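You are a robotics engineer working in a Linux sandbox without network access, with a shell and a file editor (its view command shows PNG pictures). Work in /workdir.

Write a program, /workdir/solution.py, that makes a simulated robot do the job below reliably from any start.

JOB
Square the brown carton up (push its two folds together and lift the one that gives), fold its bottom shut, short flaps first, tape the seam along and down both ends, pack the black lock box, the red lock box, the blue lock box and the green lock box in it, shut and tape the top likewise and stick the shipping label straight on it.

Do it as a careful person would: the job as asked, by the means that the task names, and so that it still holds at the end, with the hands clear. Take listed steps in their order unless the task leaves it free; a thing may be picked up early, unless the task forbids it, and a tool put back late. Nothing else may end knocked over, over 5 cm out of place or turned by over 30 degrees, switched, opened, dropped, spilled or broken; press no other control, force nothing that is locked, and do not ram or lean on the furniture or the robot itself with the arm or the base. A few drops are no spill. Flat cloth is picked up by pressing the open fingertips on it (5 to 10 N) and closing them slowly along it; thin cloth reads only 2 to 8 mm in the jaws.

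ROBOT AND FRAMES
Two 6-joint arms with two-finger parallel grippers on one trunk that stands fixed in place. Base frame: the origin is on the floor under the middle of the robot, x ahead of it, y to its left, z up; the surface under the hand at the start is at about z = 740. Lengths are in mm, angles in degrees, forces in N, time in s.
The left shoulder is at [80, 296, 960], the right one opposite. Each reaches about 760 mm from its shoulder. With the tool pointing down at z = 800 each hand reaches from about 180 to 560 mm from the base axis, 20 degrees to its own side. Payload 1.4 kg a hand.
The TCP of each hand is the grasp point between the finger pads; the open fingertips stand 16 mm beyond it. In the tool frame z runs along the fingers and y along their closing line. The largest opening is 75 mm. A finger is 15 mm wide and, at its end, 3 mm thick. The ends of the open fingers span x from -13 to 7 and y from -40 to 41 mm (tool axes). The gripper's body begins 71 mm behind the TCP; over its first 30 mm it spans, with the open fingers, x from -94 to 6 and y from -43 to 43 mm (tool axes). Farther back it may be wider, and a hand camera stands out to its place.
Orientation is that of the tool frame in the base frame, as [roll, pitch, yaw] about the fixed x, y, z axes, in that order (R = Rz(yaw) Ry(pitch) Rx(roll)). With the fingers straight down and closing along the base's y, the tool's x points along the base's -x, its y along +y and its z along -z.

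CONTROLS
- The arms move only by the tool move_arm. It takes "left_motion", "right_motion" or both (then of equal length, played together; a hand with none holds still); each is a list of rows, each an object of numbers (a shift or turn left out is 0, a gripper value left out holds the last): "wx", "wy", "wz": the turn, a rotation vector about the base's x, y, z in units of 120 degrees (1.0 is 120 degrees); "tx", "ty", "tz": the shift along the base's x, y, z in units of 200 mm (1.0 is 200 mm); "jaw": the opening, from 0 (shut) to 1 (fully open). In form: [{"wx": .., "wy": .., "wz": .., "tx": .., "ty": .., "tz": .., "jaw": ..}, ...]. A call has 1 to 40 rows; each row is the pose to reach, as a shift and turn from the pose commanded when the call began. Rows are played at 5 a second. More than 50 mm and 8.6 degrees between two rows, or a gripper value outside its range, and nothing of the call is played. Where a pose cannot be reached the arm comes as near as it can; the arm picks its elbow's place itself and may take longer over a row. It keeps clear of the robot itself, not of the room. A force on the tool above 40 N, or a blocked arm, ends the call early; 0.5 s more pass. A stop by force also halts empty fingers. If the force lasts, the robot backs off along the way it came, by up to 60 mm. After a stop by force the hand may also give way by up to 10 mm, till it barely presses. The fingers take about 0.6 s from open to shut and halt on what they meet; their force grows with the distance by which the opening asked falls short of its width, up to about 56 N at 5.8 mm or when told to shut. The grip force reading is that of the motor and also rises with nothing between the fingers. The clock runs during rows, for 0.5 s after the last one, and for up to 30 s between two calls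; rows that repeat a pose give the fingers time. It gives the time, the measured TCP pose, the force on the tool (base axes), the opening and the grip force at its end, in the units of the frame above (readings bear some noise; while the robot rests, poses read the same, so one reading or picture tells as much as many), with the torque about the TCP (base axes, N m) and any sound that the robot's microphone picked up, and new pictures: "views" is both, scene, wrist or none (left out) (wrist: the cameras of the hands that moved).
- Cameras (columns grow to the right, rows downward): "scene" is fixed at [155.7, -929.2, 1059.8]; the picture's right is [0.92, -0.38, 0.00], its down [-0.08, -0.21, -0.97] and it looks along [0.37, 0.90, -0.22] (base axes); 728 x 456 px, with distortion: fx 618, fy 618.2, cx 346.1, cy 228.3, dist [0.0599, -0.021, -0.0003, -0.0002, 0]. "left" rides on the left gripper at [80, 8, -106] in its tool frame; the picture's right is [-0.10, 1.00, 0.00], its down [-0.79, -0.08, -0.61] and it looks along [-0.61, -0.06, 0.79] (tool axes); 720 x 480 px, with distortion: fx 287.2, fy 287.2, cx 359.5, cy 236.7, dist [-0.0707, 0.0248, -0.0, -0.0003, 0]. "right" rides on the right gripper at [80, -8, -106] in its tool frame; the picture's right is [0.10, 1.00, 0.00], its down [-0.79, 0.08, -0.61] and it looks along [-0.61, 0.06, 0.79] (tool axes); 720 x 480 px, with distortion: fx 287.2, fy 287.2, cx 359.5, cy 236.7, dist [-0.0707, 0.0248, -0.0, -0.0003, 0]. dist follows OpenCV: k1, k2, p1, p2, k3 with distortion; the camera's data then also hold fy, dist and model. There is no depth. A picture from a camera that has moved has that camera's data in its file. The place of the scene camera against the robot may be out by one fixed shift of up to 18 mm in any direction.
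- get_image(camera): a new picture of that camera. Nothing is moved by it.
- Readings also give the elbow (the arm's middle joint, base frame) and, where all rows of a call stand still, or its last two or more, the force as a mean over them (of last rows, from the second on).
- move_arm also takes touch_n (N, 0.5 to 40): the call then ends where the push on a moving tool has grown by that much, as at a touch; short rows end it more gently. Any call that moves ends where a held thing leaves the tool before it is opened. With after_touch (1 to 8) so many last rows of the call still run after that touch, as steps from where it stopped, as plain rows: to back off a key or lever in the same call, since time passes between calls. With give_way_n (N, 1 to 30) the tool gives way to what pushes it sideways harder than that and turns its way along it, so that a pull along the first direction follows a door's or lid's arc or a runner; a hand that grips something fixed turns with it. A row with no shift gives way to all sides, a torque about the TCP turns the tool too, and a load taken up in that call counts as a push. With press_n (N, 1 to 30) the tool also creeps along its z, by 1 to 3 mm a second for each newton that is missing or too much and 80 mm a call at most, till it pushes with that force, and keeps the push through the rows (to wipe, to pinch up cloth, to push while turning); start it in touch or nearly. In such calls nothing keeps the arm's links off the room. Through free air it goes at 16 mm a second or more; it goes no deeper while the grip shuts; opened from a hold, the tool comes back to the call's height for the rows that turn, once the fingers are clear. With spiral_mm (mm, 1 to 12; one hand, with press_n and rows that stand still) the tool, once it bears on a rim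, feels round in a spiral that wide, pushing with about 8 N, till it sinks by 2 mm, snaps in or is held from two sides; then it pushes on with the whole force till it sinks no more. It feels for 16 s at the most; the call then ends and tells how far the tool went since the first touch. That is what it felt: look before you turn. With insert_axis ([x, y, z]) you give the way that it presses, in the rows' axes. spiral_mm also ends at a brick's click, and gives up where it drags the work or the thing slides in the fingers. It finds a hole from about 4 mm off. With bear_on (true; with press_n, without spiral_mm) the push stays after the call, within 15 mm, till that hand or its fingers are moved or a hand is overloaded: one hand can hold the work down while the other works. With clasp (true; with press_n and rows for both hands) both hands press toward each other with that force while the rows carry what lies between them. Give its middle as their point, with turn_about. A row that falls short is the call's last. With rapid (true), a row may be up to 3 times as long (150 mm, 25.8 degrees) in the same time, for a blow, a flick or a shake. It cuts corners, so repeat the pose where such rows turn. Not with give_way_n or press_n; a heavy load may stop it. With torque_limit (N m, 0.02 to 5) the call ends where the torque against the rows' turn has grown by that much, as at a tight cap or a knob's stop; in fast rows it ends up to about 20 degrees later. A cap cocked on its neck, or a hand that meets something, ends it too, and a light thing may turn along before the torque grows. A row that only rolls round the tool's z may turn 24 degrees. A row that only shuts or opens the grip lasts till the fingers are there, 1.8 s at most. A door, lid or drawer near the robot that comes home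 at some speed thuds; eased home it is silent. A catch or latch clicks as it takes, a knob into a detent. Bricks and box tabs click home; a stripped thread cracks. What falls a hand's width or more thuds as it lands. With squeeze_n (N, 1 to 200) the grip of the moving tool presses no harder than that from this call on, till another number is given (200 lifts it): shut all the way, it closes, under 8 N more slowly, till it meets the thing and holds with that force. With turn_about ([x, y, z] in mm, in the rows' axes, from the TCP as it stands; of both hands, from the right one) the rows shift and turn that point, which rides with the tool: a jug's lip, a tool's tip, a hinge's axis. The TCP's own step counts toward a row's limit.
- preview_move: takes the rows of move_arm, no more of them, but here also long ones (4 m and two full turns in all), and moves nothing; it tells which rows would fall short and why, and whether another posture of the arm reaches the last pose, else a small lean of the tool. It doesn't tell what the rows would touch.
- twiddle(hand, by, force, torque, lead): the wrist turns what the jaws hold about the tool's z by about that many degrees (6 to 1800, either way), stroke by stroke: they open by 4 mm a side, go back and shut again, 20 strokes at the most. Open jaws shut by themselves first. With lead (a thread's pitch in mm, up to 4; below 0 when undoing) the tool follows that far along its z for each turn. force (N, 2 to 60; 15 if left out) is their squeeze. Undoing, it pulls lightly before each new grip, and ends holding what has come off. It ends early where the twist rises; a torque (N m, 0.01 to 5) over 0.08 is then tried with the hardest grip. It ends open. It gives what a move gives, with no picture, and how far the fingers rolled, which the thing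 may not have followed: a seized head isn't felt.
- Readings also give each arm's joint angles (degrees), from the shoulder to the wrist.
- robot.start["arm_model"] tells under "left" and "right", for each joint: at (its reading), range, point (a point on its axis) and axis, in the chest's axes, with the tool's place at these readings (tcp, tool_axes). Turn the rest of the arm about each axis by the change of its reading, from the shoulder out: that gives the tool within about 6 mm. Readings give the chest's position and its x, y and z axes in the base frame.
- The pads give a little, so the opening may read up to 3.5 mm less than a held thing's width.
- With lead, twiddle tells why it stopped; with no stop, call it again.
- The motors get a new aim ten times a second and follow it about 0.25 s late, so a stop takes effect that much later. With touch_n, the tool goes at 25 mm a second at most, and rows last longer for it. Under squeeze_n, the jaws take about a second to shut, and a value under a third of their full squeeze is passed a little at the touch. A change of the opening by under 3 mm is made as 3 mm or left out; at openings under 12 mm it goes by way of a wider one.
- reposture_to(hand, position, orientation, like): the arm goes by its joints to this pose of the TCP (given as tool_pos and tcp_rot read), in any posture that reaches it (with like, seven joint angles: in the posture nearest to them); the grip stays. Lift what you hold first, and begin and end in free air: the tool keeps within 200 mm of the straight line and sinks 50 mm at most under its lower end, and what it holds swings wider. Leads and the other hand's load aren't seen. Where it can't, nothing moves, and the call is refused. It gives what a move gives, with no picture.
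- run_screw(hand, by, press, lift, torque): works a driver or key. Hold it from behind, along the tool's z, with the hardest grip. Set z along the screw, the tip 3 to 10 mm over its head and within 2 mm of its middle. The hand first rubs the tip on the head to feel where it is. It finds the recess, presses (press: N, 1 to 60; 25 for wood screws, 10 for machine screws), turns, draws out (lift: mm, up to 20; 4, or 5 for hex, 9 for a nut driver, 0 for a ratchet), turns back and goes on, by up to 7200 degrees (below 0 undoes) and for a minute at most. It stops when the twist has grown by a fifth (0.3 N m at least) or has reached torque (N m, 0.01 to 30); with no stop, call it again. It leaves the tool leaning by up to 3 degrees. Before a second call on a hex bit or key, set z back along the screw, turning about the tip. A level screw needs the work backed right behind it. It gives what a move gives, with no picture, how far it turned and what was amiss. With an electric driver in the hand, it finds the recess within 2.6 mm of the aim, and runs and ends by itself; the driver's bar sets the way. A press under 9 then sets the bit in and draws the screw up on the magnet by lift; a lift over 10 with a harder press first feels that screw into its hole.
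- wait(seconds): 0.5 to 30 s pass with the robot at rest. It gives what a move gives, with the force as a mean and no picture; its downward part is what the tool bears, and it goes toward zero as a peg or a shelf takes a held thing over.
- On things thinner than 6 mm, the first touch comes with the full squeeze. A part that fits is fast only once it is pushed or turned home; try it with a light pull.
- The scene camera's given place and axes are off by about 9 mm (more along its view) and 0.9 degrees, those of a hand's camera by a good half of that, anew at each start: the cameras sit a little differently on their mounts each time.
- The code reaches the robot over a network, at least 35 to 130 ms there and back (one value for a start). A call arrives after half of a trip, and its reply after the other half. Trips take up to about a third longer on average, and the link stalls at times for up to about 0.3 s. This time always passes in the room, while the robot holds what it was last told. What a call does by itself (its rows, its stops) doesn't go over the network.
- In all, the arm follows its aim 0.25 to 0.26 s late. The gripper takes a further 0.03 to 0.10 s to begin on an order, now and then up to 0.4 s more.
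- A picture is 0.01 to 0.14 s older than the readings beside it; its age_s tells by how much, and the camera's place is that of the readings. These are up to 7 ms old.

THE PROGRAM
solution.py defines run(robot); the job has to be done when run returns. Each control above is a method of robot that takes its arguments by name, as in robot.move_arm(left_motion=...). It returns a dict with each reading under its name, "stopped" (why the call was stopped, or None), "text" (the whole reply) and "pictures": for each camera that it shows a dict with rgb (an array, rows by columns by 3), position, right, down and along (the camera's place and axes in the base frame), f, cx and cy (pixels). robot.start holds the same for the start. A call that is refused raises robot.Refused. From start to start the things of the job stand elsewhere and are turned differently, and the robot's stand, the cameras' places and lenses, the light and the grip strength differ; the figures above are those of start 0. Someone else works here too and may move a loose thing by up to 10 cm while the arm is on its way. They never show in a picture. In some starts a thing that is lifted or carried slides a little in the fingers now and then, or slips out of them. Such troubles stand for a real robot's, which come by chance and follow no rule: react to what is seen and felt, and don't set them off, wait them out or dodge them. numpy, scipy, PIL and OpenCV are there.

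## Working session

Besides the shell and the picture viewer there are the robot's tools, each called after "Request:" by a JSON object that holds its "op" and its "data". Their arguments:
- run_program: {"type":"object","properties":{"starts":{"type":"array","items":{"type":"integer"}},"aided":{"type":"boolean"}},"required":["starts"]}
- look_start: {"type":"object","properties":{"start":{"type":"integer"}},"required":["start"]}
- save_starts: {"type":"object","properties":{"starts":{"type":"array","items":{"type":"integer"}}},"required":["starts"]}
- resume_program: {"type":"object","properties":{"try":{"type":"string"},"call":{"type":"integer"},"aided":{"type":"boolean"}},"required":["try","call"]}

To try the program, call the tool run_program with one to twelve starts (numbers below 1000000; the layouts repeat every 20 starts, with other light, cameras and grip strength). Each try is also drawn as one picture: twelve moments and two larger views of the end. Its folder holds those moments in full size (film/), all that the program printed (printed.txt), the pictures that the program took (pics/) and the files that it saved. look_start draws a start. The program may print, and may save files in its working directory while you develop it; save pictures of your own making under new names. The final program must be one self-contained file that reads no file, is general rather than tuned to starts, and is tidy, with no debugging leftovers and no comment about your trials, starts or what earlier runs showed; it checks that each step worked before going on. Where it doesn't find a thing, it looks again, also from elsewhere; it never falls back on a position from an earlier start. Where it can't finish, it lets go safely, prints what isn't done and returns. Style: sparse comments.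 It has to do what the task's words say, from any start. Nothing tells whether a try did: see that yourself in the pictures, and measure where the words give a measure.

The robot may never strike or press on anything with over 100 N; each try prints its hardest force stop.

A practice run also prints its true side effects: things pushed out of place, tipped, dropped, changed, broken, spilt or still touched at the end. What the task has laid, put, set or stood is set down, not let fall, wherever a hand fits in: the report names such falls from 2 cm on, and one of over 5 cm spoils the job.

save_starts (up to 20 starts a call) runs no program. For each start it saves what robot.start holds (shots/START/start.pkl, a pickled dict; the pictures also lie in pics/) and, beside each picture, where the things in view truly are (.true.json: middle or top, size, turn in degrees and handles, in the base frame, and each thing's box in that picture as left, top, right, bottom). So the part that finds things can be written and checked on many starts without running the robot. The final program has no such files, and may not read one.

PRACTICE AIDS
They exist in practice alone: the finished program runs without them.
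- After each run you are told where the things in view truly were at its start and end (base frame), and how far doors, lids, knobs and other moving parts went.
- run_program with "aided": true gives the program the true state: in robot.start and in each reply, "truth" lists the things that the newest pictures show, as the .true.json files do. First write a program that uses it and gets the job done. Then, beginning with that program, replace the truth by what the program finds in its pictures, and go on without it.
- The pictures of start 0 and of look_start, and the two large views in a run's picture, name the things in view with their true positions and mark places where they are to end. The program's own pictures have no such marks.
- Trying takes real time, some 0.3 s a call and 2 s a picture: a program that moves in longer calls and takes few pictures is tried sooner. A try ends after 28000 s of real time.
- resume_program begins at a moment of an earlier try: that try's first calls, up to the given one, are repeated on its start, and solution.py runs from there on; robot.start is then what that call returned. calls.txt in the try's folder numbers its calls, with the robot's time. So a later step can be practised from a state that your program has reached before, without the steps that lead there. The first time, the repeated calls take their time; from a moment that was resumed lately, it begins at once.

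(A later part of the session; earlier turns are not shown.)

```bash
cd /workdir/dev; cat core.py; cat motion.py; cat space.py
```

```text
from contextlib import contextmanager, suppress
from functools import cached_property

import numpy as np
import cv2
from scipy.optimize import least_squares
from scipy.spatial.transform import Rotation

HANDS = ('left', 'right')
X, Y, Z = np.eye(3)
norm = np.linalg.norm


def unit(v):
    return np.asarray(v, float) / norm(v, axis=-1, keepdims=True)


def turn(axis, deg=None):
    v = np.asarray(axis, float) if deg is None else unit(axis) * np.asarray(deg, float)[..., None]
    return Rotation.from_rotvec(v.reshape(-1, 3), degrees=True).as_matrix().reshape(v.shape + (3,))


def rotvec(R):
    return Rotation.from_matrix(R.reshape(-1, 3, 3)).as_rotvec(degrees=True).reshape(R.shape[:-1])


def pose(p=(0, 0, 0), R=np.eye(3)):
    p = np.asarray(p, float)
    T = np.zeros(np.broadcast_shapes(p.shape[:-1], R.shape[:-2]) + (4, 4))
    T[..., :3, :3], T[..., :3, 3], T[..., 3, 3] = R, p, 1
    return T


def inv(T):
    R = T[..., :3, :3].swapaxes(-1, -2)
    return pose(-(R @ T[..., :3, 3:])[..., 0], R)


def apply(T, pts):
    pts = np.asarray(pts, float)
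    if T.ndim == 2:
        return pts @ T[:3, :3].T + T[:3, 3]
    return (T[..., :3, :3] @ pts[..., None])[..., 0] + T[..., :3, 3]


def shifted(T, d):
    return pose(T[..., :3, 3] + d, T[..., :3, :3])


def blend(A, B, a):
    a = np.asarray(a, float)[..., None]
    return pose(A[:3, 3] * (1 - a) + B[:3, 3] * a, turn(a * rotvec(B[:3, :3] @ A[:3, :3].T)) @ A[:3, :3])


def apart(A, B):
    cos = ((A[..., :3, :3] * B[..., :3, :3]).sum((-1, -2)) - 1) / 2
    return norm(A[..., :3, 3] - B[..., :3, 3], axis=-1), np.degrees(np.arccos(np.clip(cos, -1, 1)))


def near(A, B, mm, degrees):
    return np.less(apart(A, B), (mm, degrees)).all()


def axes(z, x=None, y=None):
    z = unit(z)
    if x is not None:
        y = np.cross(z, x)
    x = unit(np.cross(y, z))
    return np.c_[x, np.cross(z, x), z]


def heading(deg):
    return np.array([np.cos(np.radians(deg)), np.sin(np.radians(deg)), 0.])


def bearing(v):
    return np.degrees(np.arctan2(v[1], v[0]))


def wrap(deg, period=360.):
    return (deg + period / 2) % period - period / 2


def combinations(*values):
    return [a.ravel() for a in np.meshgrid(*values, indexing='ij')]


DOWN = axes(-Z, x=-X)
LOW = np.array([-148., -88, 2, -88, 2, -118])
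HIGH = np.array([173., 118, 175, 88, 178, 118])
SIDE = {'left': 1., 'right': -1.}
WRIST_TO_TCP = np.array([44., 0., 166.3])


def hinge(p, k, deg):
    T = np.zeros(np.shape(deg) + (4, 4))
    i, j = (k + 1) % 3, (k + 2) % 3
    T[..., i, i] = T[..., j, j] = np.cos(np.radians(deg))
    T[..., j, i] = np.sin(np.radians(deg))
    T[..., i, j] = -T[..., j, i]
    T[..., k, k], T[..., :3, 3], T[..., 3, 3] = 1, p, 1
    return T


FLANGE = pose(R=turn(Y, 90)) @ pose(WRIST_TO_TCP)


def chain(hand, q):
    """The frames of an arm's six links and of its tool."""
    s, q = SIDE[hand], np.moveaxis(q, -1, 0)
    out = [hinge([60, 300 * s, 960], 2, -s * q[0])]
    for joint in (([20, 0, 0], 1, q[1]), ([0, 0, 264], 1, q[2] - 90), ([245, 0, 60], 1, q[3]),
                  ([74, 0, 0], 2, s * (q[4] - 90)), ([0, 0, 0], 0, -s * q[5])):
        out.append(out[-1] @ hinge(*joint))
    return out + [out[-1] @ FLANGE]


def fk(hand, q):
    return chain(hand, q)[-1]


def ik(hand, T):
    """Joint angles for a tool pose, and by how much (mm) the arm could still stretch."""
    s = SIDE[hand]
    x, y, z = np.moveaxis(apply(T, -WRIST_TO_TCP) - [60, 300 * s, 960], -1, 0)
    yaw = np.arctan2(y, x)
    L = hinge(0, 2, -np.degrees(yaw)) @ T
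    side = np.arcsin(np.clip(L[..., 1, 2], -1, 1))
    pitch = np.arctan2(-L[..., 2, 2], L[..., 0, 2])
    roll = np.arctan2(L[..., 1, 0], L[..., 1, 1])
    r, z = np.hypot(x, y) - 20 - 74 * np.cos(pitch), z + 74 * np.sin(pitch)
    d, fore = np.hypot(r, z), np.hypot(245, 60)
    spare = 264 + fore - d
    d = np.clip(d, 20, 264 + fore)
    q1 = np.arctan2(r, z) - np.arccos(np.clip((264 ** 2 + d * d - fore ** 2) / (528 * d), -1, 1))
    q2 = np.arccos(np.clip((d * d - 264 ** 2 - fore ** 2) / (528 * fore), -1, 1)) + np.arctan2(60, 245)
    q = np.degrees(np.stack([-s * yaw, q1, q2, wrap(pitch - q1 - q2 + np.pi / 2, 2 * np.pi), np.pi / 2 + s * side, -s * roll], -1))
    return q, spare


LINK_MASSES = ((1, [0, 0, 132], 1.47), (2, [122, 0, 50], .98), (3, [50, 0, 20], .47), (4, [20, 0, 0], .4),
               (5, [90, 0, 0], .5), (6, [80, 0, -106], .08))


def joint_axes(hand, frames):
    s = SIDE[hand]
    local = (-s * Z, Y, Y, Y, s * Z, -s * X)
    return np.stack([T[..., :3, :3] @ a for T, a in zip(frames, local)], -2), np.stack([T[..., :3, 3] for T in frames[:6]], -2)


def weight_torques(hand, q, load=None):
    frames = chain(hand, q)
    A, O = joint_axes(hand, frames)
    tau = 0
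    for link, centre, mass in LINK_MASSES + ((load,) if load else ()):
        r = apply(frames[link], centre)[..., None, :] - O
        tau = tau + 9.81e-3 * mass * (A[..., 1] * r[..., 0] - A[..., 0] * r[..., 1]) * (np.arange(6) <= link)
    return tau


class ArmModel:
    """Maps motor readings to true poses: joint offsets (6), camera mount (6), joint give per N m (6), base (6)."""
    MEAN = np.array([0.] * 12 + [0, .05, .05, .5, .9, 1.] + [0, -.9, 0, 0, 0, 0])
    SPREAD = np.array([3, 2, 2, 4, 3, 6] + [.5] * 3 + [3.5] * 3 + [1e-3, .04, .08, .3, .4, .3] + [.5, .5, 1e-3] + [30.] * 3)

    def __init__(self, hand):
        self.hand = hand
        self.par = self.MEAN.copy()
        self.load = None

    def base(self):
        foot = pose([60, 300 * SIDE[self.hand], 960])
        return foot @ pose(self.par[21:], turn(self.par[18:21])) @ inv(foot)

    def error(self, q):
        return self.par[:6] + self.par[12:18] * weight_torques(self.hand, q, self.load)

    def placed(self, q):
        return self.base() @ fk(self.hand, q + self.error(q))

    def true(self, read):
        return self.placed(ik(self.hand, read)[0])

    def joints(self, true):
        q = ik(self.hand, inv(self.base()) @ true)[0]
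        return q - self.error(q - self.par[:6])

    def room(self, true):
        """Degrees left to the nearest joint limit; negative where the pose is out of reach."""
        q, spare = ik(self.hand, inv(self.base()) @ true)
        q = q - self.par[:6]
        return np.min([(q - LOW).min(-1), (HIGH - q).min(-1), np.where(spare < 0, spare - 8, 99), q[..., 2] - 22], 0)

    def camera(self, read, told):
        mount = inv(read) @ told
        return self.true(read) @ mount @ pose(self.par[9:12], turn(self.par[6:9]))


STIFFNESS = np.array([80., 80, 80, 10, 10, 10])
STICTION = np.array([.25, .7, .6, .65, .6, .45])
TIP = np.array([-1.5, 0, 16.5])
NOTHING = np.zeros((0, 4))


class Failed(Exception):
    pass


class Stopped(Failed):
    pass


def facing(yaw=0, tilt=0, side=0, roll=0):
    """Tool axes: fingers down, tilted forward, swung to the left, rolled, and all that turned about the vertical."""
    return turn(Z, yaw) @ turn(X, side) @ turn(-Y, tilt) @ DOWN @ turn(Z, roll)


def tip_at(p, R, point=TIP):
    return pose(p, R) @ pose(-np.asarray(point, float))


RESTS = {h: pose([60, 300 * s, 0], turn(Z, s * np.arange(0, 81, 10))) @ pose([180, 30 * s, 990], facing(0, 15)) for h, s in SIDE.items()}


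class Arm(ArmModel):
    """An arm's wanted joints, with the leads that make up for joint friction and for the force to be exerted."""

    def __init__(self, hand, read):
        super().__init__(hand)
        self.read = self.aim = read
        self.q = ik(hand, read)[0]
        self.lead, self.push, self.point = np.zeros(6), np.zeros(3), TIP
        self.width, self.held = 75., NOTHING

    @property
    def now(self):
        q = ik(self.hand, self.read)[0]
        return self.placed(q - self.par[12:18] * (self.lever(q) @ self.push))

    @property
    def goal(self):
        return self.placed(self.q)

    @property
    def tip(self):
        return apply(self.now, self.point)

    @property
    def lag(self):
        return apply(self.goal, self.point) - self.tip

    @property
    def idle(self):
        return self.load is None and not self.push.any() and not .8 < self.width < 8

    def balls(self, T, width=None):
        return balls(self.hand, T, np.r_[hand_balls(self.hand, self.width if width is None else width), self.held])

    def hold(self, grip, balls, middle=(0, 0, 0), mass=0):
        """Takes on a thing, given by its spheres and its weight in its own frame, in which the tool is at grip."""
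        self.load = (6, apply(inv(grip), middle), mass)
        self.held = np.c_[apply(inv(grip), balls[:, :3]), balls[:, 3]]

    @contextmanager
    def supposing(self, **values):
        before = {name: getattr(self, name) for name in values}
        self.__dict__.update(values)
        try:
            yield
        finally:
            self.__dict__.update(before)

    def drop(self):
        self.held, self.load, self.point = NOTHING, None, TIP

    def lever(self, q):
        frames = chain(self.hand, q)
        A, O = joint_axes(self.hand, frames)
        return np.cross(A, apply(frames[6], self.point)[..., None, :] - O) / 1000

    def borne(self, q):
        return weight_torques(self.hand, q) - weight_torques(self.hand, q, self.load) if self.load else 0

    def step(self, q, push):
        self.lead = np.clip(self.lead + 2 * (q - self.q), -.8 * STICTION, .8 * STICTION)
        self.q, self.push = q, push
        return fk(self.hand, np.clip(q + self.lead + self.ahead(q), LOW, HIGH))

    def ahead(self, q):
        torque = self.lever(q) @ self.push
        return np.degrees((torque + self.borne(q)) / STIFFNESS) + self.par[12:18] * torque

    def exerted(self):
        """The force on the surroundings, from how far the joints trail their aim."""
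        q = ik(self.hand, self.read)[0]
        torque = STIFFNESS * np.radians(ik(self.hand, self.aim)[0] - q - self.lead) - self.borne(q)
        w = 1 / (STIFFNESS * np.radians(STICTION))
        return np.linalg.lstsq(self.lever(q) * w[:, None], torque * w, rcond=None)[0]

    def rest(self):
        self.aim, self.q = self.read, ik(self.hand, self.read)[0]
        self.lead, self.push = np.zeros(6), np.zeros(3)

    def within_reach(self, T):
        room = self.room(T)
        if room.min() < 0:
            raise Failed(f'the {self.hand} hand cannot reach {T[room.argmin(), :3, 3].round()}')
        return self.joints(T)


class Body:
    """Both arms, moved in the true base frame."""

    def __init__(self, robot):
        self.robot, self.reply = robot, robot.start
        self.arms = {h: Arm(h, self.reading(h)) for h in HANDS}
        self.left, self.right = self.arms['left'], self.arms['right']
        self.blocks, self.carrying = dict(FURNITURE), None

    def reading(self, h):
        return pose(self.reply[h + '_tool_pos'], Rotation.from_euler('xyz', self.reply[h + '_tcp_rot'], degrees=True).as_matrix())

    def take(self, reply):
        self.reply = reply
        for h, arm in self.arms.items():
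            arm.read, arm.width = self.reading(h), reply[h + '_gripper_width']

    def view(self, h):
        arm = self.arms[h]
        view = View(self.reply['pictures'][h], h, arm.read, arm.width)
        view.T = arm.camera(view.read, view.told)
        return view

    def other(self, h):
        return self.right if h == 'left' else self.left

    def arm_gap(self, left, right, widths=(None, None)):
        """Room between the arms, both as they truly stand and as the robot's own guard reckons."""
        true, aimed = [], []
        for arm, T, width in zip((self.left, self.right), (left, right), widths):
            q = arm.joints(T)
            true += arm.balls(T, width)
            with arm.supposing(held=NOTHING):
                aimed += guarded(*arm.balls(fk(arm.hand, q + arm.ahead(q)), width))
        return np.minimum(ball_gap(*true), ball_gap(*aimed) - 10)

    def gaps(self, h, T, skip=(), width=None, alone=False):
        """Room between an arm and each thing, itself and, last, the other arm."""
        P, r = self.arms[h].balls(T, width)
        gaps = [block_gap(P[..., 4:, :], r[4:], *b) for name, b in self.blocks.items() if not name.startswith(skip)]
        gaps.append(ball_gap(P[..., :4, :], r[:4], P[..., 9:, :], r[9:]) + 10)
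        if not alone:
            gaps.append(ball_gap(*guarded(P, r), *guarded(*self.other(h).balls(self.other(h).goal))) - 15)
        return np.array(gaps)

    def clearance(self, *args):
        return self.gaps(*args).min(0)

    def play(self, paths, jaw=None, push=None, hold=0, views=None, **options):
        n = max(len(p) for p in paths.values())
        options = {'squeeze_n': 200, **options} if jaw else options
        aims = {}
        for h, path in paths.items():
            arm = self.arms[h]
            before, after = arm.push, np.asarray((push or {}).get(h, arm.push), float)
            aims[h] = [arm.step(path[min(i, len(path) - 1)], before + (after - before) * min(1, (i + 1) / n)) for i in range(n + hold)]
        rows, last = [], {h: self.arms[h].aim for h in paths}
        for i in range(n + hold):
            parts = int(max(max(np.array(apart(last[h], aims[h][i])) / [49, 8.4]) for h in paths)) + 1
            rows += [{h: blend(last[h], aims[h][i], (k + 1) / parts) for h in paths} for k in range(parts)]
            last = rows[-1]
        for k in range(0, len(rows), 40):
            args = dict(options, views=views) if views and k + 40 >= len(rows) else dict(options)
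            for h in paths:
                arm, args[h + '_motion'] = self.arms[h], []
                A = arm.aim
                for row in rows[k:k + 40]:
                    arm.aim = T = row[h]
                    v = np.r_[rotvec(T[:3, :3] @ A[:3, :3].T) / 120, (T[:3, 3] - A[:3, 3]) / 200]
                    args[h + '_motion'].append(dict(zip(('wx', 'wy', 'wz', 'tx', 'ty', 'tz'), map(float, v))))
                    if h in (jaw or {}):
                        args[h + '_motion'][-1]['jaw'] = float(np.clip(jaw[h] / 75, 0, 1))
            self.take(self.robot.move_arm(**args))
            if self.reply['stopped'] or any('out of reach' in key for key in self.reply):
                for h in paths:
                    self.arms[h].rest()
                raise Stopped(self.reply['stopped'] or 'an arm fell short of its aim')

    def go(self, left=None, right=None, speed=150., spin=38., rows=1, **options):
        """Straight moves through the given poses; two hands keep step with each other."""
        given = {h: np.reshape(g, (-1, 4, 4)) for h, g in zip(HANDS, (left, right)) if g is not None}
        goals = {h: np.concatenate([[self.arms[h].goal], g]) for h, g in zip(given, np.broadcast_arrays(*given.values()))}
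        steps = [apart(g[:-1], g[1:]) for g in goals.values()]
        times = np.r_[0, np.cumsum(np.max([np.maximum(d / speed, a / spin) for d, a in steps], 0) + 1e-4)]
        at = np.interp(np.linspace(0, times[-1], max(int(5 * times[-1]) + 1, rows) + 1)[1:], times, np.arange(len(times)))
        index = np.minimum(at.astype(int), len(times) - 2)
        return self.play({h: self.arms[h].within_reach(np.array([blend(g[i], g[i + 1], a - i) for i, a in zip(index, at)]))
                          for h, g in goals.items()}, **options)

    def stay(self, *hands, **options):
        return self.play({h: [self.arms[h].q] for h in hands}, **options)

    def release(self, h, width):
        """Lets the surface take the weight over, then opens."""
        self.arms[h].drop()
        self.carrying = None
        self.stay(h, hold=1)
        self.stay(h, jaw={h: width}, hold=2)

    def above(self, h, height):
        """The hand's pose raised, and leant as far as its reach demands."""
        arm = self.arms[h]
        out = np.cross(unit((arm.goal[:3, 3] - [60, 300 * SIDE[h], 0]) * [1, 1, 0]), Z)
        T = pose(arm.goal[:3, 3] + height * Z, turn(out, np.arange(0, 31, 3)) @ arm.goal[:3, :3])
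        return T[np.argmax(np.minimum(arm.room(T), 3))]

    def between(self, h, a, b, speed=230., spin=40.):
        T = fk(h, np.linspace(a, b, 11))
        d, turned = apart(T[:-1], T[1:])
        return np.linspace(a, b, int(50 * max(d.max() / speed, turned.max() / spin)) + 2)[1:]

    def route(self, h, goal, skip=(), width=None):
        print('   TIGHT', h, self.count, self.gaps(h, goal, skip, width).argmin(), self.clearance(h, goal, skip, width).round()) if self.clearance(h, goal, skip, width) < -3 else 0  # dev
        for margin in (25, 18, 12, 5, 0) if self.clearance(h, goal, skip, width) > -14 else ():
            path = self.search(h, goal, skip, width, margin)
            if path is not None:
                return path
        raise Failed(f'no free way for the {h} hand to {goal[:3, 3].round()}')

    def search(self, h, goal, skip, width, margin):
        """The shortest free way in joint space over at most two out of many random stops."""
        arm, rng = self.arms[h], np.random.default_rng(margin)
        ends = np.array([arm.goal, goal])
        a, b = arm.q, arm.within_reach(ends[1:])[0]
        tight = self.gaps(h, ends, skip, width)[:, None] - 3

        def clear(q):
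            T = arm.placed(q)
            need = (tight + margin / 80 * norm(T[:, None, :3, 3] - ends[:, :3, 3], axis=-1)).min(2)
            return (self.gaps(h, T, skip, width) - np.minimum(need, margin)).min(0)

        if clear(self.between(h, a, b, 80, 20)).min() >= 0:
            return self.between(h, a, b)

        def passable(A, B):
            A, B = np.broadcast_arrays(A, B)
            ok = np.ones(len(A), bool)
            for t in (8, 1, 15, 4, 12, 2, 6, 10, 14, 3, 5, 7, 9, 11, 13):
                if ok.any():
                    ok[ok] = clear(A[ok] + (B - A)[ok] * t / 16) >= 0
            return ok

        T = blend(*ends, np.clip(rng.uniform(-.6, 1.6, 240), 0, 1))
        shift = rng.uniform(0, 160, (240, 1)) * Z - rng.uniform(0, 70, (240, 1)) * T[:, :3, 2] + rng.normal(0, 35, (240, 3))
        T = pose(T[:, :3, 3] + shift, turn(rng.normal(0, 8, (240, 3))) @ T[:, :3, :3])
        loose = a + (b - a) * rng.random((120, 1)) + rng.normal(0, 1, (120, 6)) * rng.uniform(5, 35, (120, 1))
        stops = np.r_[arm.joints(T[arm.room(T) > 0]), loose[((loose > LOW + 5) & (loose < HIGH - 8)).all(1) & (loose[:, 2] > 25)]]
        stops = stops[clear(stops) > 0]
        A, B = np.r_[[a], stops[passable(a, stops)]], np.r_[[b], stops[passable(b, stops)]]
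        far = lambda d: norm(d * [2, 2, 1.5, 1, 1, .7], axis=-1)
        order = np.argsort((far(A - a)[:, None] + far(A[:, None] - B) + far(B - b)).ravel())
        for part in (order[:80], order[80:1600:12], rng.permutation(order)[:200]):
            i, j = np.divmod(part, len(B))
            ok = passable(A[i], B[j])
            for p, q in zip(A[i[ok]], B[j[ok]]):
                legs = [leg for leg in ((a, p), (p, q), (q, b)) if far(leg[0] - leg[1]) > 0]
                if all(clear(self.between(h, *leg, 80, 20)).min() >= -2 for leg in legs):
                    return np.concatenate([self.between(h, *leg) for leg in legs])
        return None

    def free_route(self, h, goal, skip, width):
        """A route, for which the other arm steps aside if it is idle and in the way."""
        arm, other = self.arms[h], self.other(h)
        if other.idle:
            if self.gaps(h, goal, skip, width)[-1] > 8:
                with suppress(Failed):
                    return self.route(h, goal, skip, width)
            with arm.supposing(q=arm.joints(goal)):
                aside = self.resting_pose(other.hand)
            print('   aside', other.hand, self.count, aside[:3, 3])  # dev
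            self.play({other.hand: self.route(other.hand, aside)})
        return self.route(h, goal, skip, width)

    def travel(self, left=None, right=None, skip=(), **options):
        """Free moves round all known things; both hands at once where their ways stay apart."""
        goals = {h: g for h, g in zip(HANDS, (left, right)) if g is not None}
        widths = {h: max(self.arms[h].width, options.get('jaw', {}).get(h, 0)) for h in goals}
        if len(goals) == 1:
            (h, goal), = goals.items()
            return self.play({h: self.free_route(h, goal, skip, widths[h])}, **options)
        first = max(HANDS, key=lambda h: self.clearance(h, goals[h], skip))
        second, arm = self.other(first).hand, self.arms[first]
        paths = {first: self.route(first, goals[first], skip, widths[first])}
        with arm.supposing(q=paths[first][-1]):
            paths[second] = self.route(second, goals[second], skip, widths[second])
        for delay in range(0, len(paths[first]) + 4, 4):
            both = {first: paths[first], second: np.r_[np.tile(self.arms[second].q, (delay, 1)), paths[second]]}
            rows = np.arange(max(map(len, both.values())))
            gap = self.arm_gap(*[self.arms[h].placed(both[h][np.minimum(rows, len(both[h]) - 1)]) for h in HANDS])
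            if gap.min() >= min(25, gap[0], gap[-1]) - 2:
                break
        return self.play(both, **options)

    def resting_pose(self, h):
        return RESTS[h][np.argmax(np.minimum(self.clearance(h, RESTS[h]), 35))]

    def park(self, *hands):
        goals = {h: self.resting_pose(h) for h in hands if apart(self.arms[h].goal, RESTS[h])[0].min() > 5}
        if goals:
            self.travel(**goals)

    def ranked(self, h, T, skip=(), width=None, bonus=0., alone=True, most=15, count=200):
        """The tool paths T[i] that are within reach and free, best first, with their scores."""
        room = np.minimum(self.arms[h].room(T).min(1), 15)
        steady = np.abs(np.diff(ik(h, T)[0], axis=1)).max((1, 2), initial=0) < 45
        order = np.argsort(-room - bonus)
        order = order[((room > 2) & steady)[order]]
        found = []
        for k in range(0, min(len(order), 1600), 40):
            i = order[k:k + 40]
            gap = self.clearance(h, T[i], skip, width, alone).min(1)
            found += [(min(r, g / most * 15) + b, j) for j, r, g, b in zip(i, room[i], gap, (bonus + 0 * room)[i]) if g > 0]
            if len(found) >= count:
                break
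        return sorted(found, reverse=True)

    def pair(self, paths, ranks, widths=(0, 0)):
        """Of two hands' ranked paths, the best two that keep apart."""
        pairs = sorted(((a + b, i, j) for a, i in ranks['left'] for b, j in ranks['right']), reverse=True)
        pairs = np.array(pairs[:60] + pairs[60::max(len(pairs) // 240, 1)]).reshape(-1, 3)
        best = (-999, None, None)
        for k in range(0, len(pairs), 20):
            score, i, j = pairs[k:k + 20].T
            i, j = i.astype(int), j.astype(int)
            gap = self.arm_gap(paths['left'][i], paths['right'][j], widths).min(1)
            score = np.where(gap > 4, score + np.minimum(gap, 20), -999)
            best = max(best, (score.max(), i[score.argmax()], j[score.argmax()]), key=lambda b: b[0])
        return best


def finger_balls(width):
    rows = ((14, 2, 4.5, -4), (7, 2.5, 4, -11), (0, 3, 3.5, -17), (-10, 4.5, 2, -26), (-21, 6, .5, -35), (-39, 10, -3, -58), (-56, 12, -5, -88))
    return np.array([[x, s * (width / 2 + r), z, r] for z, r, a, b in rows for x in np.linspace(a, b, int((a - b) / (r + 9)) + 2) for s in (1, -1)])


def hand_balls(hand, width):
    """Spheres (x, y, z, radius) that cover the gripper and its camera, in the tool frame."""
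    rail = [[x, y, -76, 11] for x in np.linspace(-84, -4, 5) for y in (-33, -11, 11, 33)]
    motor = [[-44, 0, z, 30] for z in (-112, -138, -166)] + [[-84, 0, -96, 14]]
    camera = [[x, 4 * SIDE[hand], -118, 7] for x in range(-5, 66, 10)] + [[88, 8 * SIDE[hand], -116, 21]]
    return np.r_[finger_balls(width), rail, motor, camera]


LINK_BALLS = ((1, [[0, 0, z, 42] for z in (70, 135, 200, 264)]), (2, [[x, 0, 63, 41] for x in (50, 100, 150, 200, 240)]),
              (3, [[0, 0, 0, 42], [30, 0, 35, 39], [58, 0, 63, 39], [74, 0, 35, 30], [74, 0, 75, 30]]))


def balls(hand, T, on_tool):
    frames = chain(hand, ik(hand, T)[0])[:6] + [T]
    parts = [(frames[link][..., None, :, :], np.array(b, float)) for link, b in LINK_BALLS + ((6, on_tool),)]
    return np.concatenate([apply(F, b[:, :3]) for F, b in parts], -2), np.concatenate([b[:, 3] for F, b in parts])


def guarded(P, r):
    """The robot's own guard takes the links to be thicker than they are."""
    return P, r + 18 * (np.arange(len(r)) < 14)


def block(T, lo, hi):
    lo, hi = np.array(lo, float), np.array(hi, float)
    return T @ pose((lo + hi) / 2), (hi - lo) / 2


def block_gap(P, r, frame, half):
    d = np.abs(apply(inv(frame), P)) - half
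    return (norm(np.maximum(d, 0), axis=-1) + np.minimum(d.max(-1), 0) - r).min(-1)


def ball_gap(P, r, Q, s):
    d = (P * P).sum(-1)[..., None] + (Q * Q).sum(-1)[..., None, :] - 2 * P @ Q.swapaxes(-1, -2)
    return (np.sqrt(np.maximum(d, 0)) - r[:, None] - s).min((-1, -2))


FURNITURE = {'table': block(pose(), [-500, -1500, 0], [1500, 1500, TABLE]),
             'platform': block(pose(), [-200, -420, 0], [163, 420, 912]),
             'trunk': block(pose(), [-200, -200, 900], [30, 200, 1500]),
             'left foot': block(pose([60, 300, 900]), [-55, -55, 0], [55, 55, 100]),
             'right foot': block(pose([60, -300, 900]), [-55, -55, 0], [55, 55, 100])}
```

```bash
cd /workdir/dev; cat find.py; cat boxes.py
```

```text
LONG, WIDE, TALL, FLAP, CARD = 223., 153., 91., 75., 3.5
SIDES = (0, 90, 180, 270)
OPEN, SHUT = (0, 0, 0, 0), (90, 90, 90, 90)


def carton_pose(x, y, yaw, height=None):
    """The middle of the carton's walls, z toward the end that is worked on: standing, or (no height) lying with that end toward the robot."""
    if height is None:
        return pose([x, y, TABLE + (WIDE + CARD) / 2], turn(Z, yaw) @ turn(Y, -90))
    return pose([x, y, TABLE + height], turn(Z, yaw))


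def flap_pose(side, angle):
    """A flap's frame in the carton's: origin on its crease, z toward its edge, x outward. Side is the wall's bearing."""
    across, up = (WIDE / 2, TALL / 2) if side % 180 == 0 else (LONG / 2, TALL / 2 - CARD)
    return pose(R=turn(Z, side)) @ pose([across, 0, up], turn(-Y, angle))


def outline(below):
    return np.transpose(combinations([-WIDE / 2 - 2, WIDE / 2 + 2], [-LONG / 2 - 2, LONG / 2 + 2], [-TALL / 2 - below, TALL / 2 + FLAP]))


def carton_blocks(K, flaps, below):
    blocks = {'carton inside': block(K, [-WIDE / 2, -LONG / 2, -TALL / 2 - below], [WIDE / 2, LONG / 2, TALL / 2])}
    for side, angle in zip(SIDES, flaps):
        half = (LONG if side % 180 == 0 else WIDE) / 2
        blocks[f'carton wall {side}'] = block(K @ flap_pose(side, 0), [-2, -half, -TALL - below], [2, half, 0])
        blocks[f'carton flap {side:03}'] = block(K @ flap_pose(side, angle), [-2, 2 - half, 0], [2, half - 2, FLAP])
    return blocks


def carton_shape(lying, below, shut=False):
    """Values: x, y, yaw, how far the walls are out of square, and the angles of the four flaps."""
    def faces(p):
        c, s = np.cos(np.radians(p[3])), np.sin(np.radians(p[3]))
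        out = []
        for side, angle in zip(SIDES, p[4:]):
            half, F = (LONG if side % 180 == 0 else WIDE) / 2, flap_pose(side, 0)
            low = F[2, 3] + TALL / 2 + below - CARD * (side % 180 > 0 and below == FLAP)
            out += [apply(F, rectangle(-low, 0, -half - 1.5, half + 1.5, CARD / 2)[:, ::-1]),
                    apply(flap_pose(side, angle), rectangle(0, FLAP, 2 - half, half - 2, CARD / 2 * shut)[:, ::-1])]
        K = shifted(carton_pose(*p[:3]), (c - 1) * WIDE / 2 * Z) if lying else carton_pose(*p[:3], TALL / 2 + below)
        return apply(K, np.array(out) @ np.array([[c, s, 0], Y, Z]))
    return Shape(faces, [like_card], 12, [30, 30, 15, 15 if lying else 3 if below == FLAP else .5] + [2 if shut else 12] * 4)


LOOKS = ((330, 330, 1010, 0, 12, 0, 0), (300, 400, 1000, 40, 15, 0, 0), (330, 300, 980, -50, 20, 0, 0), (400, 330, 950, -75, 40, 0, 0),
         (380, 200, 930, -17, 5, 0, 100), (430, 200, 980, -20, 30, -25, 0), (500, 100, 940, -24, 45, 0, 90), (380, 60, 960, -30, 20, 10, 0),
         (320, 120, 1030, -10, 30, 0, 0), (420, 120, 960, 35, 25, 0, 0), (370, 40, 920, -40, 5, 0, -100), (480, 40, 940, -32, 45, 0, -90),
         (330, 240, 920, 0, 25, -30, 0), (370, 440, 990, 25, 5, 0, 0), (190, 530, 1020, 55, 2, 0, 0))
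BOX = np.array([95., 56., 36.])
COLOURS = ('black', 'red', 'blue', 'green')


class Seeing(Body):
    """Knows where the things are, and looks for them."""

    def __init__(self, robot):
        super().__init__(robot)
        self.carton, self.taped, self.packed = None, 0, []

    def seen(self, past_load=True):
        views = [self.view(h) for h in HANDS if h in self.reply.get('pictures', {})]
        for view in views:
            arm, other = self.arms[view.hand], self.other(view.hand)
            view.hide_balls(*other.balls(other.now))
            if past_load:
                view.hide_balls(apply(arm.now, arm.held[:, :3]), arm.held[:, 3] + 6)
        return views

    def sweep(self, looks):
        views = []
        for i in range(len(looks)):
            goals = {}
            for h, k in (('right', i), ('left', (i + len(looks) // 2) % len(looks))):
                x, y, z, yaw, tilt, side, roll = looks[k]
                s = SIDE[h]
                T = pose([60, 300 * s, 0], turn(Z, -s * np.arange(0, 81, 4))) @ pose([x - 60, (y - 300) * s, z], facing(yaw * s, tilt, side * s, roll * s))
                goals[h] = T[np.argmax(block_gap(*self.arms[h].balls(T, 0), *self.blocks['wall']) > 5)]
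            self.travel(**goals, hold=2, jaw={h: 0 for h in HANDS}, views='wrist')
            views += self.seen()
        return views

    def survey(self):
        """Pictures of the table from many sides, which also tell how the arms truly stand."""
        self.blocks['unknown'] = block(pose(), [-500, -900, 0], [900, 900, TABLE + 110])
        self.blocks['wall'] = block(pose(), [-500, 410, 0], [1500, 900, 2000])
        views = self.seen()
        for looks in (LOOKS, np.add(LOOKS, [-25, 10, -10, 8, 5, 0, 0])[::2]):
            views += self.sweep(looks)
            missing = self.take_stock(views) if calibrate(views, self.arms) else ['table']
            if not missing:
                del self.blocks['unknown']
                self.find_gun()
                self.home = self.gun
                return views
        raise Failed('not found: ' + ', '.join(missing))

    def take_stock(self, views):
        def found(shape, z, middle, span, turns, least, count=1):
            plan = Plan(views, TABLE + z)
            fits = [shape.fit([plan], p) for p in shape.search([plan], np.array(middle, float), span, turns, count)]
            return [p for p, share, length in sorted(fits, key=lambda f: f[2]) if share > least], plan

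        self.top = table_outline(Plan(views, TABLE, 3.))
        corners = cv2.approxPolyDP(self.top, 15, True)[:, 0].astype(float)
        for a, b in zip(corners, np.roll(corners, -1, 0)):
            if norm(b - a) > 200 and abs(wrap(bearing(b - a) - 160)) < 45:
                self.blocks['wall'] = block(place([*a, bearing(b - a)]), [-1500, -500, 0], [1500, -8, 2000])
        self.boxes, self.label, self.flat, self.gun = {}, None, None, None
        for p in found(LABEL_TOP, 75, [540, 80, -90], (320, 400), np.arange(-90, 90, 7.5), .85, 2)[0]:
            self.put_label(place(p))
        places, plan = found(BOX_TOP, 36, [480, 60, 0], (340, 420), np.arange(0, 180, 7.5), .85, 8)
        for p in places:
            if self.label is None or norm(p[:2] - self.label[:2, 3]) > 75:
                self.put_box(box_colour([plan], place(p)), place(p))
        for p in found(FLAT_CARTON, 10, [420, -80, 0], 240, np.arange(-90, 90, 5), .65)[0]:
            self.put_flat(place(p))
        for p in found(GUN, 52, [350, -400, 0], (350, 300), np.arange(-90, 90, 6), .4, 2)[0]:
            self.put_gun(place(p))
        some = [v for v in views if v.hand == 'right'][::2]
        p, share, length = LEAFLET.fit(views, LEAFLET.search(some, np.array([680, -320, -110.]), (250, 330), np.arange(-60, 61, 6))[0])
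        if share > .4:
            self.blocks['leaflet'] = block(place(p) @ pose(-98 * Y, turn(X, -30)), [-212, 0, -5], [212, 150, 302])
            self.leaflet = place(p)  # dev
        things = {'label': self.label, 'carton': self.flat, 'tape gun': self.gun, **{c + ' box': self.boxes.get(c) for c in COLOURS}}
        return [name for name, F in things.items() if F is None]

    def on_table(self, P):
        """How far inside the table's edge these points lie."""
        corners = self.top[:, 0].astype(float)
        inward = unit(np.roll(corners, -1, 0) - corners) @ [[0, 1], [-1, 0]]
        return (P[..., :2] @ inward.T - (corners * inward).sum(1)).min(-1)

    def watch(self, target, hands=HANDS, far=330., rise=55., swing=0., skip=(), **options):
        """Pictures of a point, each from as near to the wanted distance and direction as there is room."""
        azimuth, height, roll, out = combinations(np.arange(-60, 61, 15), np.arange(35, 86, 10), np.arange(-60, 61, 20), [.7, .85, 1, 1.2])
        line, goals = turn(-Y, 17) @ Z, {}
        for h in hands:
            other, toward = self.other(h), bearing(target - [60, 300 * SIDE[h], 0])
            R = facing(toward + azimuth, 73 - height) @ turn(line, roll)
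            T = pose(target, R) @ pose(-far * out[:, None] * line - [80, 8 * SIDE[h], -106])
            bonus = -np.abs(height - rise) / 3 - np.abs(azimuth - swing * SIDE[h]) / 8 - np.abs(roll) / 10 - 20 * np.abs(out - 1)
            with other.supposing(q=other.joints(goals[other.hand]) if goals else other.q):
                goals.update({h: T[i] for score, i in self.ranked(h, T[:, None], skip, None, bonus, False, 40, 40)[:1]})
        if not goals:
            return []
        self.travel(**goals, skip=skip, hold=2, views='wrist', **options)
        return self.seen()

    def find(self, name, target, spot, views=(), hands=HANDS, far=330., **options):
        """What spot makes of the given pictures or, failing that, of new ones from several sides."""
        for look in (None, (far, 55, 0), (far + 70, 70, 30), (far + 100, 45, -30)):
            views = self.watch(target, hands, *look, **options) if look else views
            for some in [views] * bool(views) + [[view] for view in views] * (len(views) > 1):
                found = spot(some)
                if found is not None:
                    return found
        raise Failed(f'the {name} cannot be found')

    def find_flat(self, views=()):
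        """Like the other finders: true where the thing is still near the place that it was known at."""
        C, spot = self.flat, lambda views: FLAT_CARTON.spot(views, placing(self.flat), (.65, 450))
        self.put_flat(place(self.find('flat carton', apply(C, -75 * Y), spot, views, far=380.)))
        return near(C, self.flat, 12, 4)

    def find_box(self, colour, views=(), hands=HANDS):
        B = self.boxes[colour]
        spot = lambda views: BOX_TOP.spot(views, placing(B), (.8, 130), 130, np.arange(-90, 90, 7.5), lambda p: box_colour(views, place(p)) == colour)
        self.put_box(colour, place(self.find(colour + ' box', apply(B, 36 * Z), spot, views, hands)))
        return near(B, self.boxes[colour], 12, 8)

    def find_gun(self, views=()):
        F = self.gun
        if not (views and GUN.stays(views, placing(F))):
            spot = lambda views: GUN.spot(views, placing(F), (.65, 300), turns=np.arange(-120, 121, 6))
            self.put_gun(place(self.find('tape gun', apply(F, [-30, 0, 40]), spot, (), ('right',), 300.)))
        return near(F, self.gun, 10, 5)

    @property
    def lying(self):
        return self.carton[2, 2] < .5

    @property
    def shut(self):
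        return min(self.flaps.values()) > 80

    @property
    def carton_place(self):
        return np.array([*self.carton[:2, 3], bearing(self.carton[:3, 1]) - 90])

    def put_fitted(self, p, lying, below):
        self.shear = p[3]
        self.put_carton(carton_pose(*p[:3], None if lying else TALL / 2 + below), p[4:], below)

    def find_carton(self, views=(), hands=HANDS):
        K, guess = self.carton, [*self.carton_place, self.shear, *self.flaps.values()]
        shape = carton_shape(self.lying, self.below, self.shut)
        self.shape = shape  # dev
        if not (views and shape.stays(views, guess)):
            p = self.find('carton', K[:3, 3], lambda views: shape.spot(views, guess, (.6, 400)), (), hands, 380.)
            self.put_fitted(p, self.lying, self.below)
        return near(K, self.carton, 10, 4)

    def inspect_carton(self):
        """Finds the carton however it may have come to rest and however its flaps stand."""
        below = 2 if self.taped else FLAP
        postures = [(self.lying, self.below, self.flaps.values())] + [(False, below, flaps) for flaps in (OPEN, (0, 70, 0, 70), (45, 80, 45, 80))]
        postures += [] if self.packed else [(True, below, OPEN), (False, FLAP, SHUT)]
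        merit = lambda fit: fit[1] ** 2 * fit[2]

        def spot(views):
            fits = []
            for lying, below, flaps in postures:
                shape = carton_shape(lying, below, min(flaps) > 80)
                p = shape.spot(views, [*self.carton_place, 0, *flaps], (.3, 300), 140)
                fits += [] if p is None else [(*shape.fit(views, p), lying, below)]
            best = max(fits, key=merit, default=(None, 0))
            for k in range(4, 8) if fits else ():
                tries = [np.where(np.arange(8) == k, angle, best[0]) for angle in (0, 22, 45, 68, 90)]
                best = max([best] + [(*carton_shape(*best[3:], min(p[4:]) > 80).fit(views, p), *best[3:]) for p in tries], key=merit)
            print('   inspect', self.count, [(round(f[1], 2), round(f[2])) for f in fits], best)  # dev
            return best if best[1] > .6 else None

        p, share, length, lying, below = self.find('carton', self.carton[:3, 3], spot, far=400.)
        self.put_fitted(p, lying, below)
        self.state()  # dev

    def arrive(self, goals, find, **options):
        """Travels to the goals and looks from there whether the thing to be handled is still in its place."""
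        self.travel(**goals, hold=2, views='wrist', **options)
        if not find(self.seen()):
            return False
        away = {h: T for h, T in goals.items() if not near(self.arms[h].goal, T, 5, 5)}
        if away:
            self.travel(**away, hold=2, views='wrist', **options)
        return True

    def put_box(self, colour, B):
        self.boxes[colour] = B
        self.blocks[colour] = block(B, BOX * [-.5, -.5, 0], BOX * [.5, .5, 1])

    def put_gun(self, F):
        self.gun = F
        self.blocks['gun roll'] = block(F, [-19, -47, 0], [89, 61, 58])
        self.blocks['gun handle'] = block(F, [-153, -31, 0], [0, -7, 48])
        self.blocks['gun head'] = block(F, [60, -64, 0], [154, -20, 58])

    def put_label(self, F):
        self.label = F
        self.blocks['feeder'] = block(F, [-60, -33, 0], [60, 86, 75])
        self.blocks['label'] = block(F, [-38, -57, 72], [38, 57, 76])

    def put_flat(self, C):
        self.flat = C
        self.blocks['carton'] = block(C, [-122, -262, 0], [122, 112, 13])

    def put_carton(self, K, flaps=OPEN, below=FLAP):
        for colour in self.packed:
            self.put_box(colour, K @ inv(self.carton) @ self.boxes[colour])
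        self.carton, self.flaps, self.below = K, dict(zip(SIDES, flaps)), below
        self.blocks.pop('carton', None)
        self.blocks.update(carton_blocks(K, flaps, below))


BOX_MASS = .2
BOX_BALLS = np.array([[x, y, 18, 18] for x in (-30, 0, 30) for y in (-10, 10)] +
                     [[x, y, z, 5] for x in (-43, 0, 43) for y in (-23.5, 23.5) for z in (5, 31)])


def box_grip(lean, offset, way_round=0, depth=17):
    """The tool in a box's frame, its fingers on the long sides."""
    lean, offset, way_round, depth = np.broadcast_arrays(lean, offset, way_round, depth)
    return pose(R=turn(Z, way_round)) @ tip_at(np.stack([offset, 0 * offset, BOX[2] - depth], -1), turn(-Y, lean) @ axes(-Z, x=X))


def over(T):
    """Short ways down to these tool poses."""
    return np.stack([shifted(T @ pose(-35 * Z), 25 * Z), shifted(T, 24 * Z), T], -3)


def askew(side):
    return pose(18 * Z, turn(X, side)) @ pose(-18 * Z)


class Boxes(Seeing):
    """Finds room on the table and moves the lock boxes."""

    def room_for(self, F, lo, hi, skip):
        """How far a footprint at the places F stays from the other things."""
        P = apply(F[..., None, :, :], ring(rectangle(lo[0], hi[0], lo[1], hi[1], 12), 10))
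        return np.min([block_gap(P, 0, *b) for name, b in self.blocks.items() if not name.startswith(('table', *skip))], 0)

    def box_gap(self, B, blocks):
        P = apply(B[..., None, :, :], BOX_BALLS[:, :3])
        return np.min([block_gap(P, BOX_BALLS[:, 3], *b) for b in blocks], 0)

    def choose_work_place(self):
        """Where the carton is to stand, and what has to stay free for it."""
        x, y, yaw = combinations([410, 425, 440], np.arange(-165, -84, 10), [39])
        F = pose(np.c_[x, y, 0 * x + TABLE], turn(Z, yaw))
        skip = ('carton', 'platform', *COLOURS)
        room = np.minimum(self.room_for(F, [-90, -120], [155, 120], skip), 50) + np.minimum(self.room_for(F, [-30, -200], [30, 0], (*skip, 'gun')), 50)
        edge = self.on_table(apply(F[:, None], rectangle(-90, 90, -115, 115))).min(1)
        self.work = F[np.argmax(room + np.minimum(edge, 20) * 3 - np.hypot(x - 425, y + 135) / 3)]
        self.zone = block(self.work, [-95, -125, 0], [155, 125, 36])
        print('work', placing(self.work), room.max(), edge.max())  # dev
        self.make_room([self.zone])

    def make_room(self, blocks):
        for colour in sorted(set(COLOURS) - set(self.packed), key=lambda c: self.box_gap(self.boxes[c], blocks)):
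            if self.box_gap(self.boxes[colour], blocks) < 5:
                self.move_box(colour, self.free_places(colour, blocks))

    def free_places(self, colour, avoid=(), grip=None):
        """Places for a box on the table, best first; with a grip, those at which the right hand can take it so."""
        x, y, yaw = combinations(np.arange(235, 690, 25), np.arange(-385, 400, 25), np.arange(0, 360 if grip is not None else 180, 20))
        B = pose(np.c_[x, y, 0 * x + TABLE], turn(Z, yaw))
        room = self.box_gap(B, [self.zone, *avoid] + [b for name, b in self.blocks.items() if name not in ('table', colour)])
        sides = self.box_gap(B[:, None] @ pose([[0, 30, 0], [0, -30, 0]]), [b for name, b in self.blocks.items() if name not in ('table', colour)]).min(1)
        usable = (room > 18) & (sides > 0) & (self.on_table(B[:, :3, 3]) > 60)
        B, bonus = B[usable], np.minimum(room, 50)[usable] / 10
        if grip is None:
            handy = [np.abs(norm(B[:, :2, 3] - [60, 300 * SIDE[h]], axis=1) - 380) / 40 + np.abs(B[:, 1, 3] - 150) / 60 - bonus for h in HANDS]
            return B[np.transpose([np.argsort(cost)[:160:4] for cost in handy]).ravel()]
        return B[[i for score, i in self.ranked('right', over(B @ grip), (colour, 'table'), 75, bonus + np.minimum(B[:, 1, 3], 0) / 25)[:120:2]]]

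    def hold_box(self, h, grip):
        self.grip = grip
        self.arms[h].hold(grip, BOX_BALLS, 18 * Z, BOX_MASS)

    def take_box(self, h, colour, grip, side=0):
        """False where the box is no longer where it was, or is missed."""
        arm, above = self.arms[h], over(self.boxes[colour] @ askew(side) @ grip)[0]
        if not self.arrive({h: above}, lambda views: self.find_box(colour, views), jaw={h: 75}):
            return False
        B, share, length = BOX_TOP.carried([v for v in self.seen() if v.hand == h], self.boxes[colour], [8, 8, 5, .1, .1, 3], np.zeros((1, 6)))
        print('   close', (B - self.boxes[colour])[:3, 3], round(share, 2), round(length))  # dev
        way = over((B if share > .8 and length > 200 else self.boxes[colour]) @ askew(side) @ grip)
        self.go(**{h: way[1:]}, speed=60, hold=1)
        if norm(arm.lag) < 12:
            self.stay(h, jaw={h: 0}, hold=4, squeeze_n=20)
        if not 51 < arm.width < 59:
            self.stay(h, jaw={h: 75}, hold=2)
            self.go(**{h: way[1::-1]}, speed=70)
            return False
        del self.blocks[colour]
        self.carrying = colour
        self.hold_box(h, grip)
        self.go(**{h: way[1::-1]}, speed=70, hold=1, views='wrist')
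        self.check_box(h)
        return True

    def check_box(self, h):
        """Looks how the box sits in the fingers."""
        arm = self.arms[h]
        if arm.width < 45:
            raise Failed(f'the {self.carrying} box has left the fingers')
        B, slips = arm.now @ inv(self.grip), [[x, 0, z, 0, 0, 0] for x in (0, -8, 8) for z in (0, -6)]
        seen, share, length = BOX_TOP.carried(self.seen(False), B, [10, 1.5, 5, 1.5, 6, 1.5], slips)
        print('   in hand', self.carrying, (inv(B) @ seen)[:3, 3], rotvec((inv(B) @ seen)[:3, :3]), round(share, 2), round(length))  # dev
        if share > .8 and length > 100:
            along = B @ pose(apply(inv(B) @ seen, 36 * Z) * X)
            self.hold_box(h, inv(along if near(along @ pose(36 * Z), seen @ pose(36 * Z), 5, 6) else seen) @ arm.now)
        self.show_box(h, self.carrying)  # dev

    def plan_move(self, colour, places):
        lean, offset, way_round, side = combinations(np.arange(-60, 61, 10), [-20, 0, 20], [0, 180], [-24, -16, -8, 0, 8, 16, 24])
        grips = box_grip(lean, offset, way_round, 20)
        ease = -np.abs(side) - np.abs(lean) / 15 - np.abs(offset) / 10
        options = []
        for h in HANDS:
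            found = self.ranked(h, over(self.boxes[colour] @ askew(side) @ grips), (colour, 'table'), 75, ease, False, 8)
            if not found or not len(places):
                continue
            score, i = np.array(found[:40]).T
            k, j = combinations(np.arange(len(i)), np.arange(2 * len(places)))
            i, goals = i.astype(int)[k], places[j // 2] @ pose(R=turn(Z, 180. * (j % 2)))
            options += [(s, h, grips[i[n]], side[i[n]], goals[n])
                        for s, n in self.ranked(h, over(goals @ grips[i]), (colour, 'table'), 70, score[k] - j / 24, False, count=20)[:1]]
        if not options:
            raise Failed(f'no way to move the {colour} box')
        return max(options, key=lambda o: o[0])

    def move_box(self, colour, places):
        """Sets a box down at one of these places, the earlier the better."""
        for attempt in range(5):
            self.park(*HANDS)
            score, h, grip, side, goal = self.plan_move(colour, places)
            print('move', colour, h, score, side, placing(goal))  # dev
            if self.take_box(h, colour, grip, side):
                return self.set_box(h, goal)
        raise Failed(f'the {colour} box cannot be taken')

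    def set_box(self, h, goal):
        colour = self.carrying
        self.travel(**{h: over(goal @ self.grip)[0]}, views='wrist')
        self.check_box(h)
        way = over(goal @ self.grip)
        self.go(**{h: way[1:]}, speed=50, hold=1)
        self.release(h, 75)
        self.put_box(colour, goal)
        self.go(**{h: way[1::-1]}, speed=80, hold=1, views='wrist')
        self.find_box(colour, self.seen())
```

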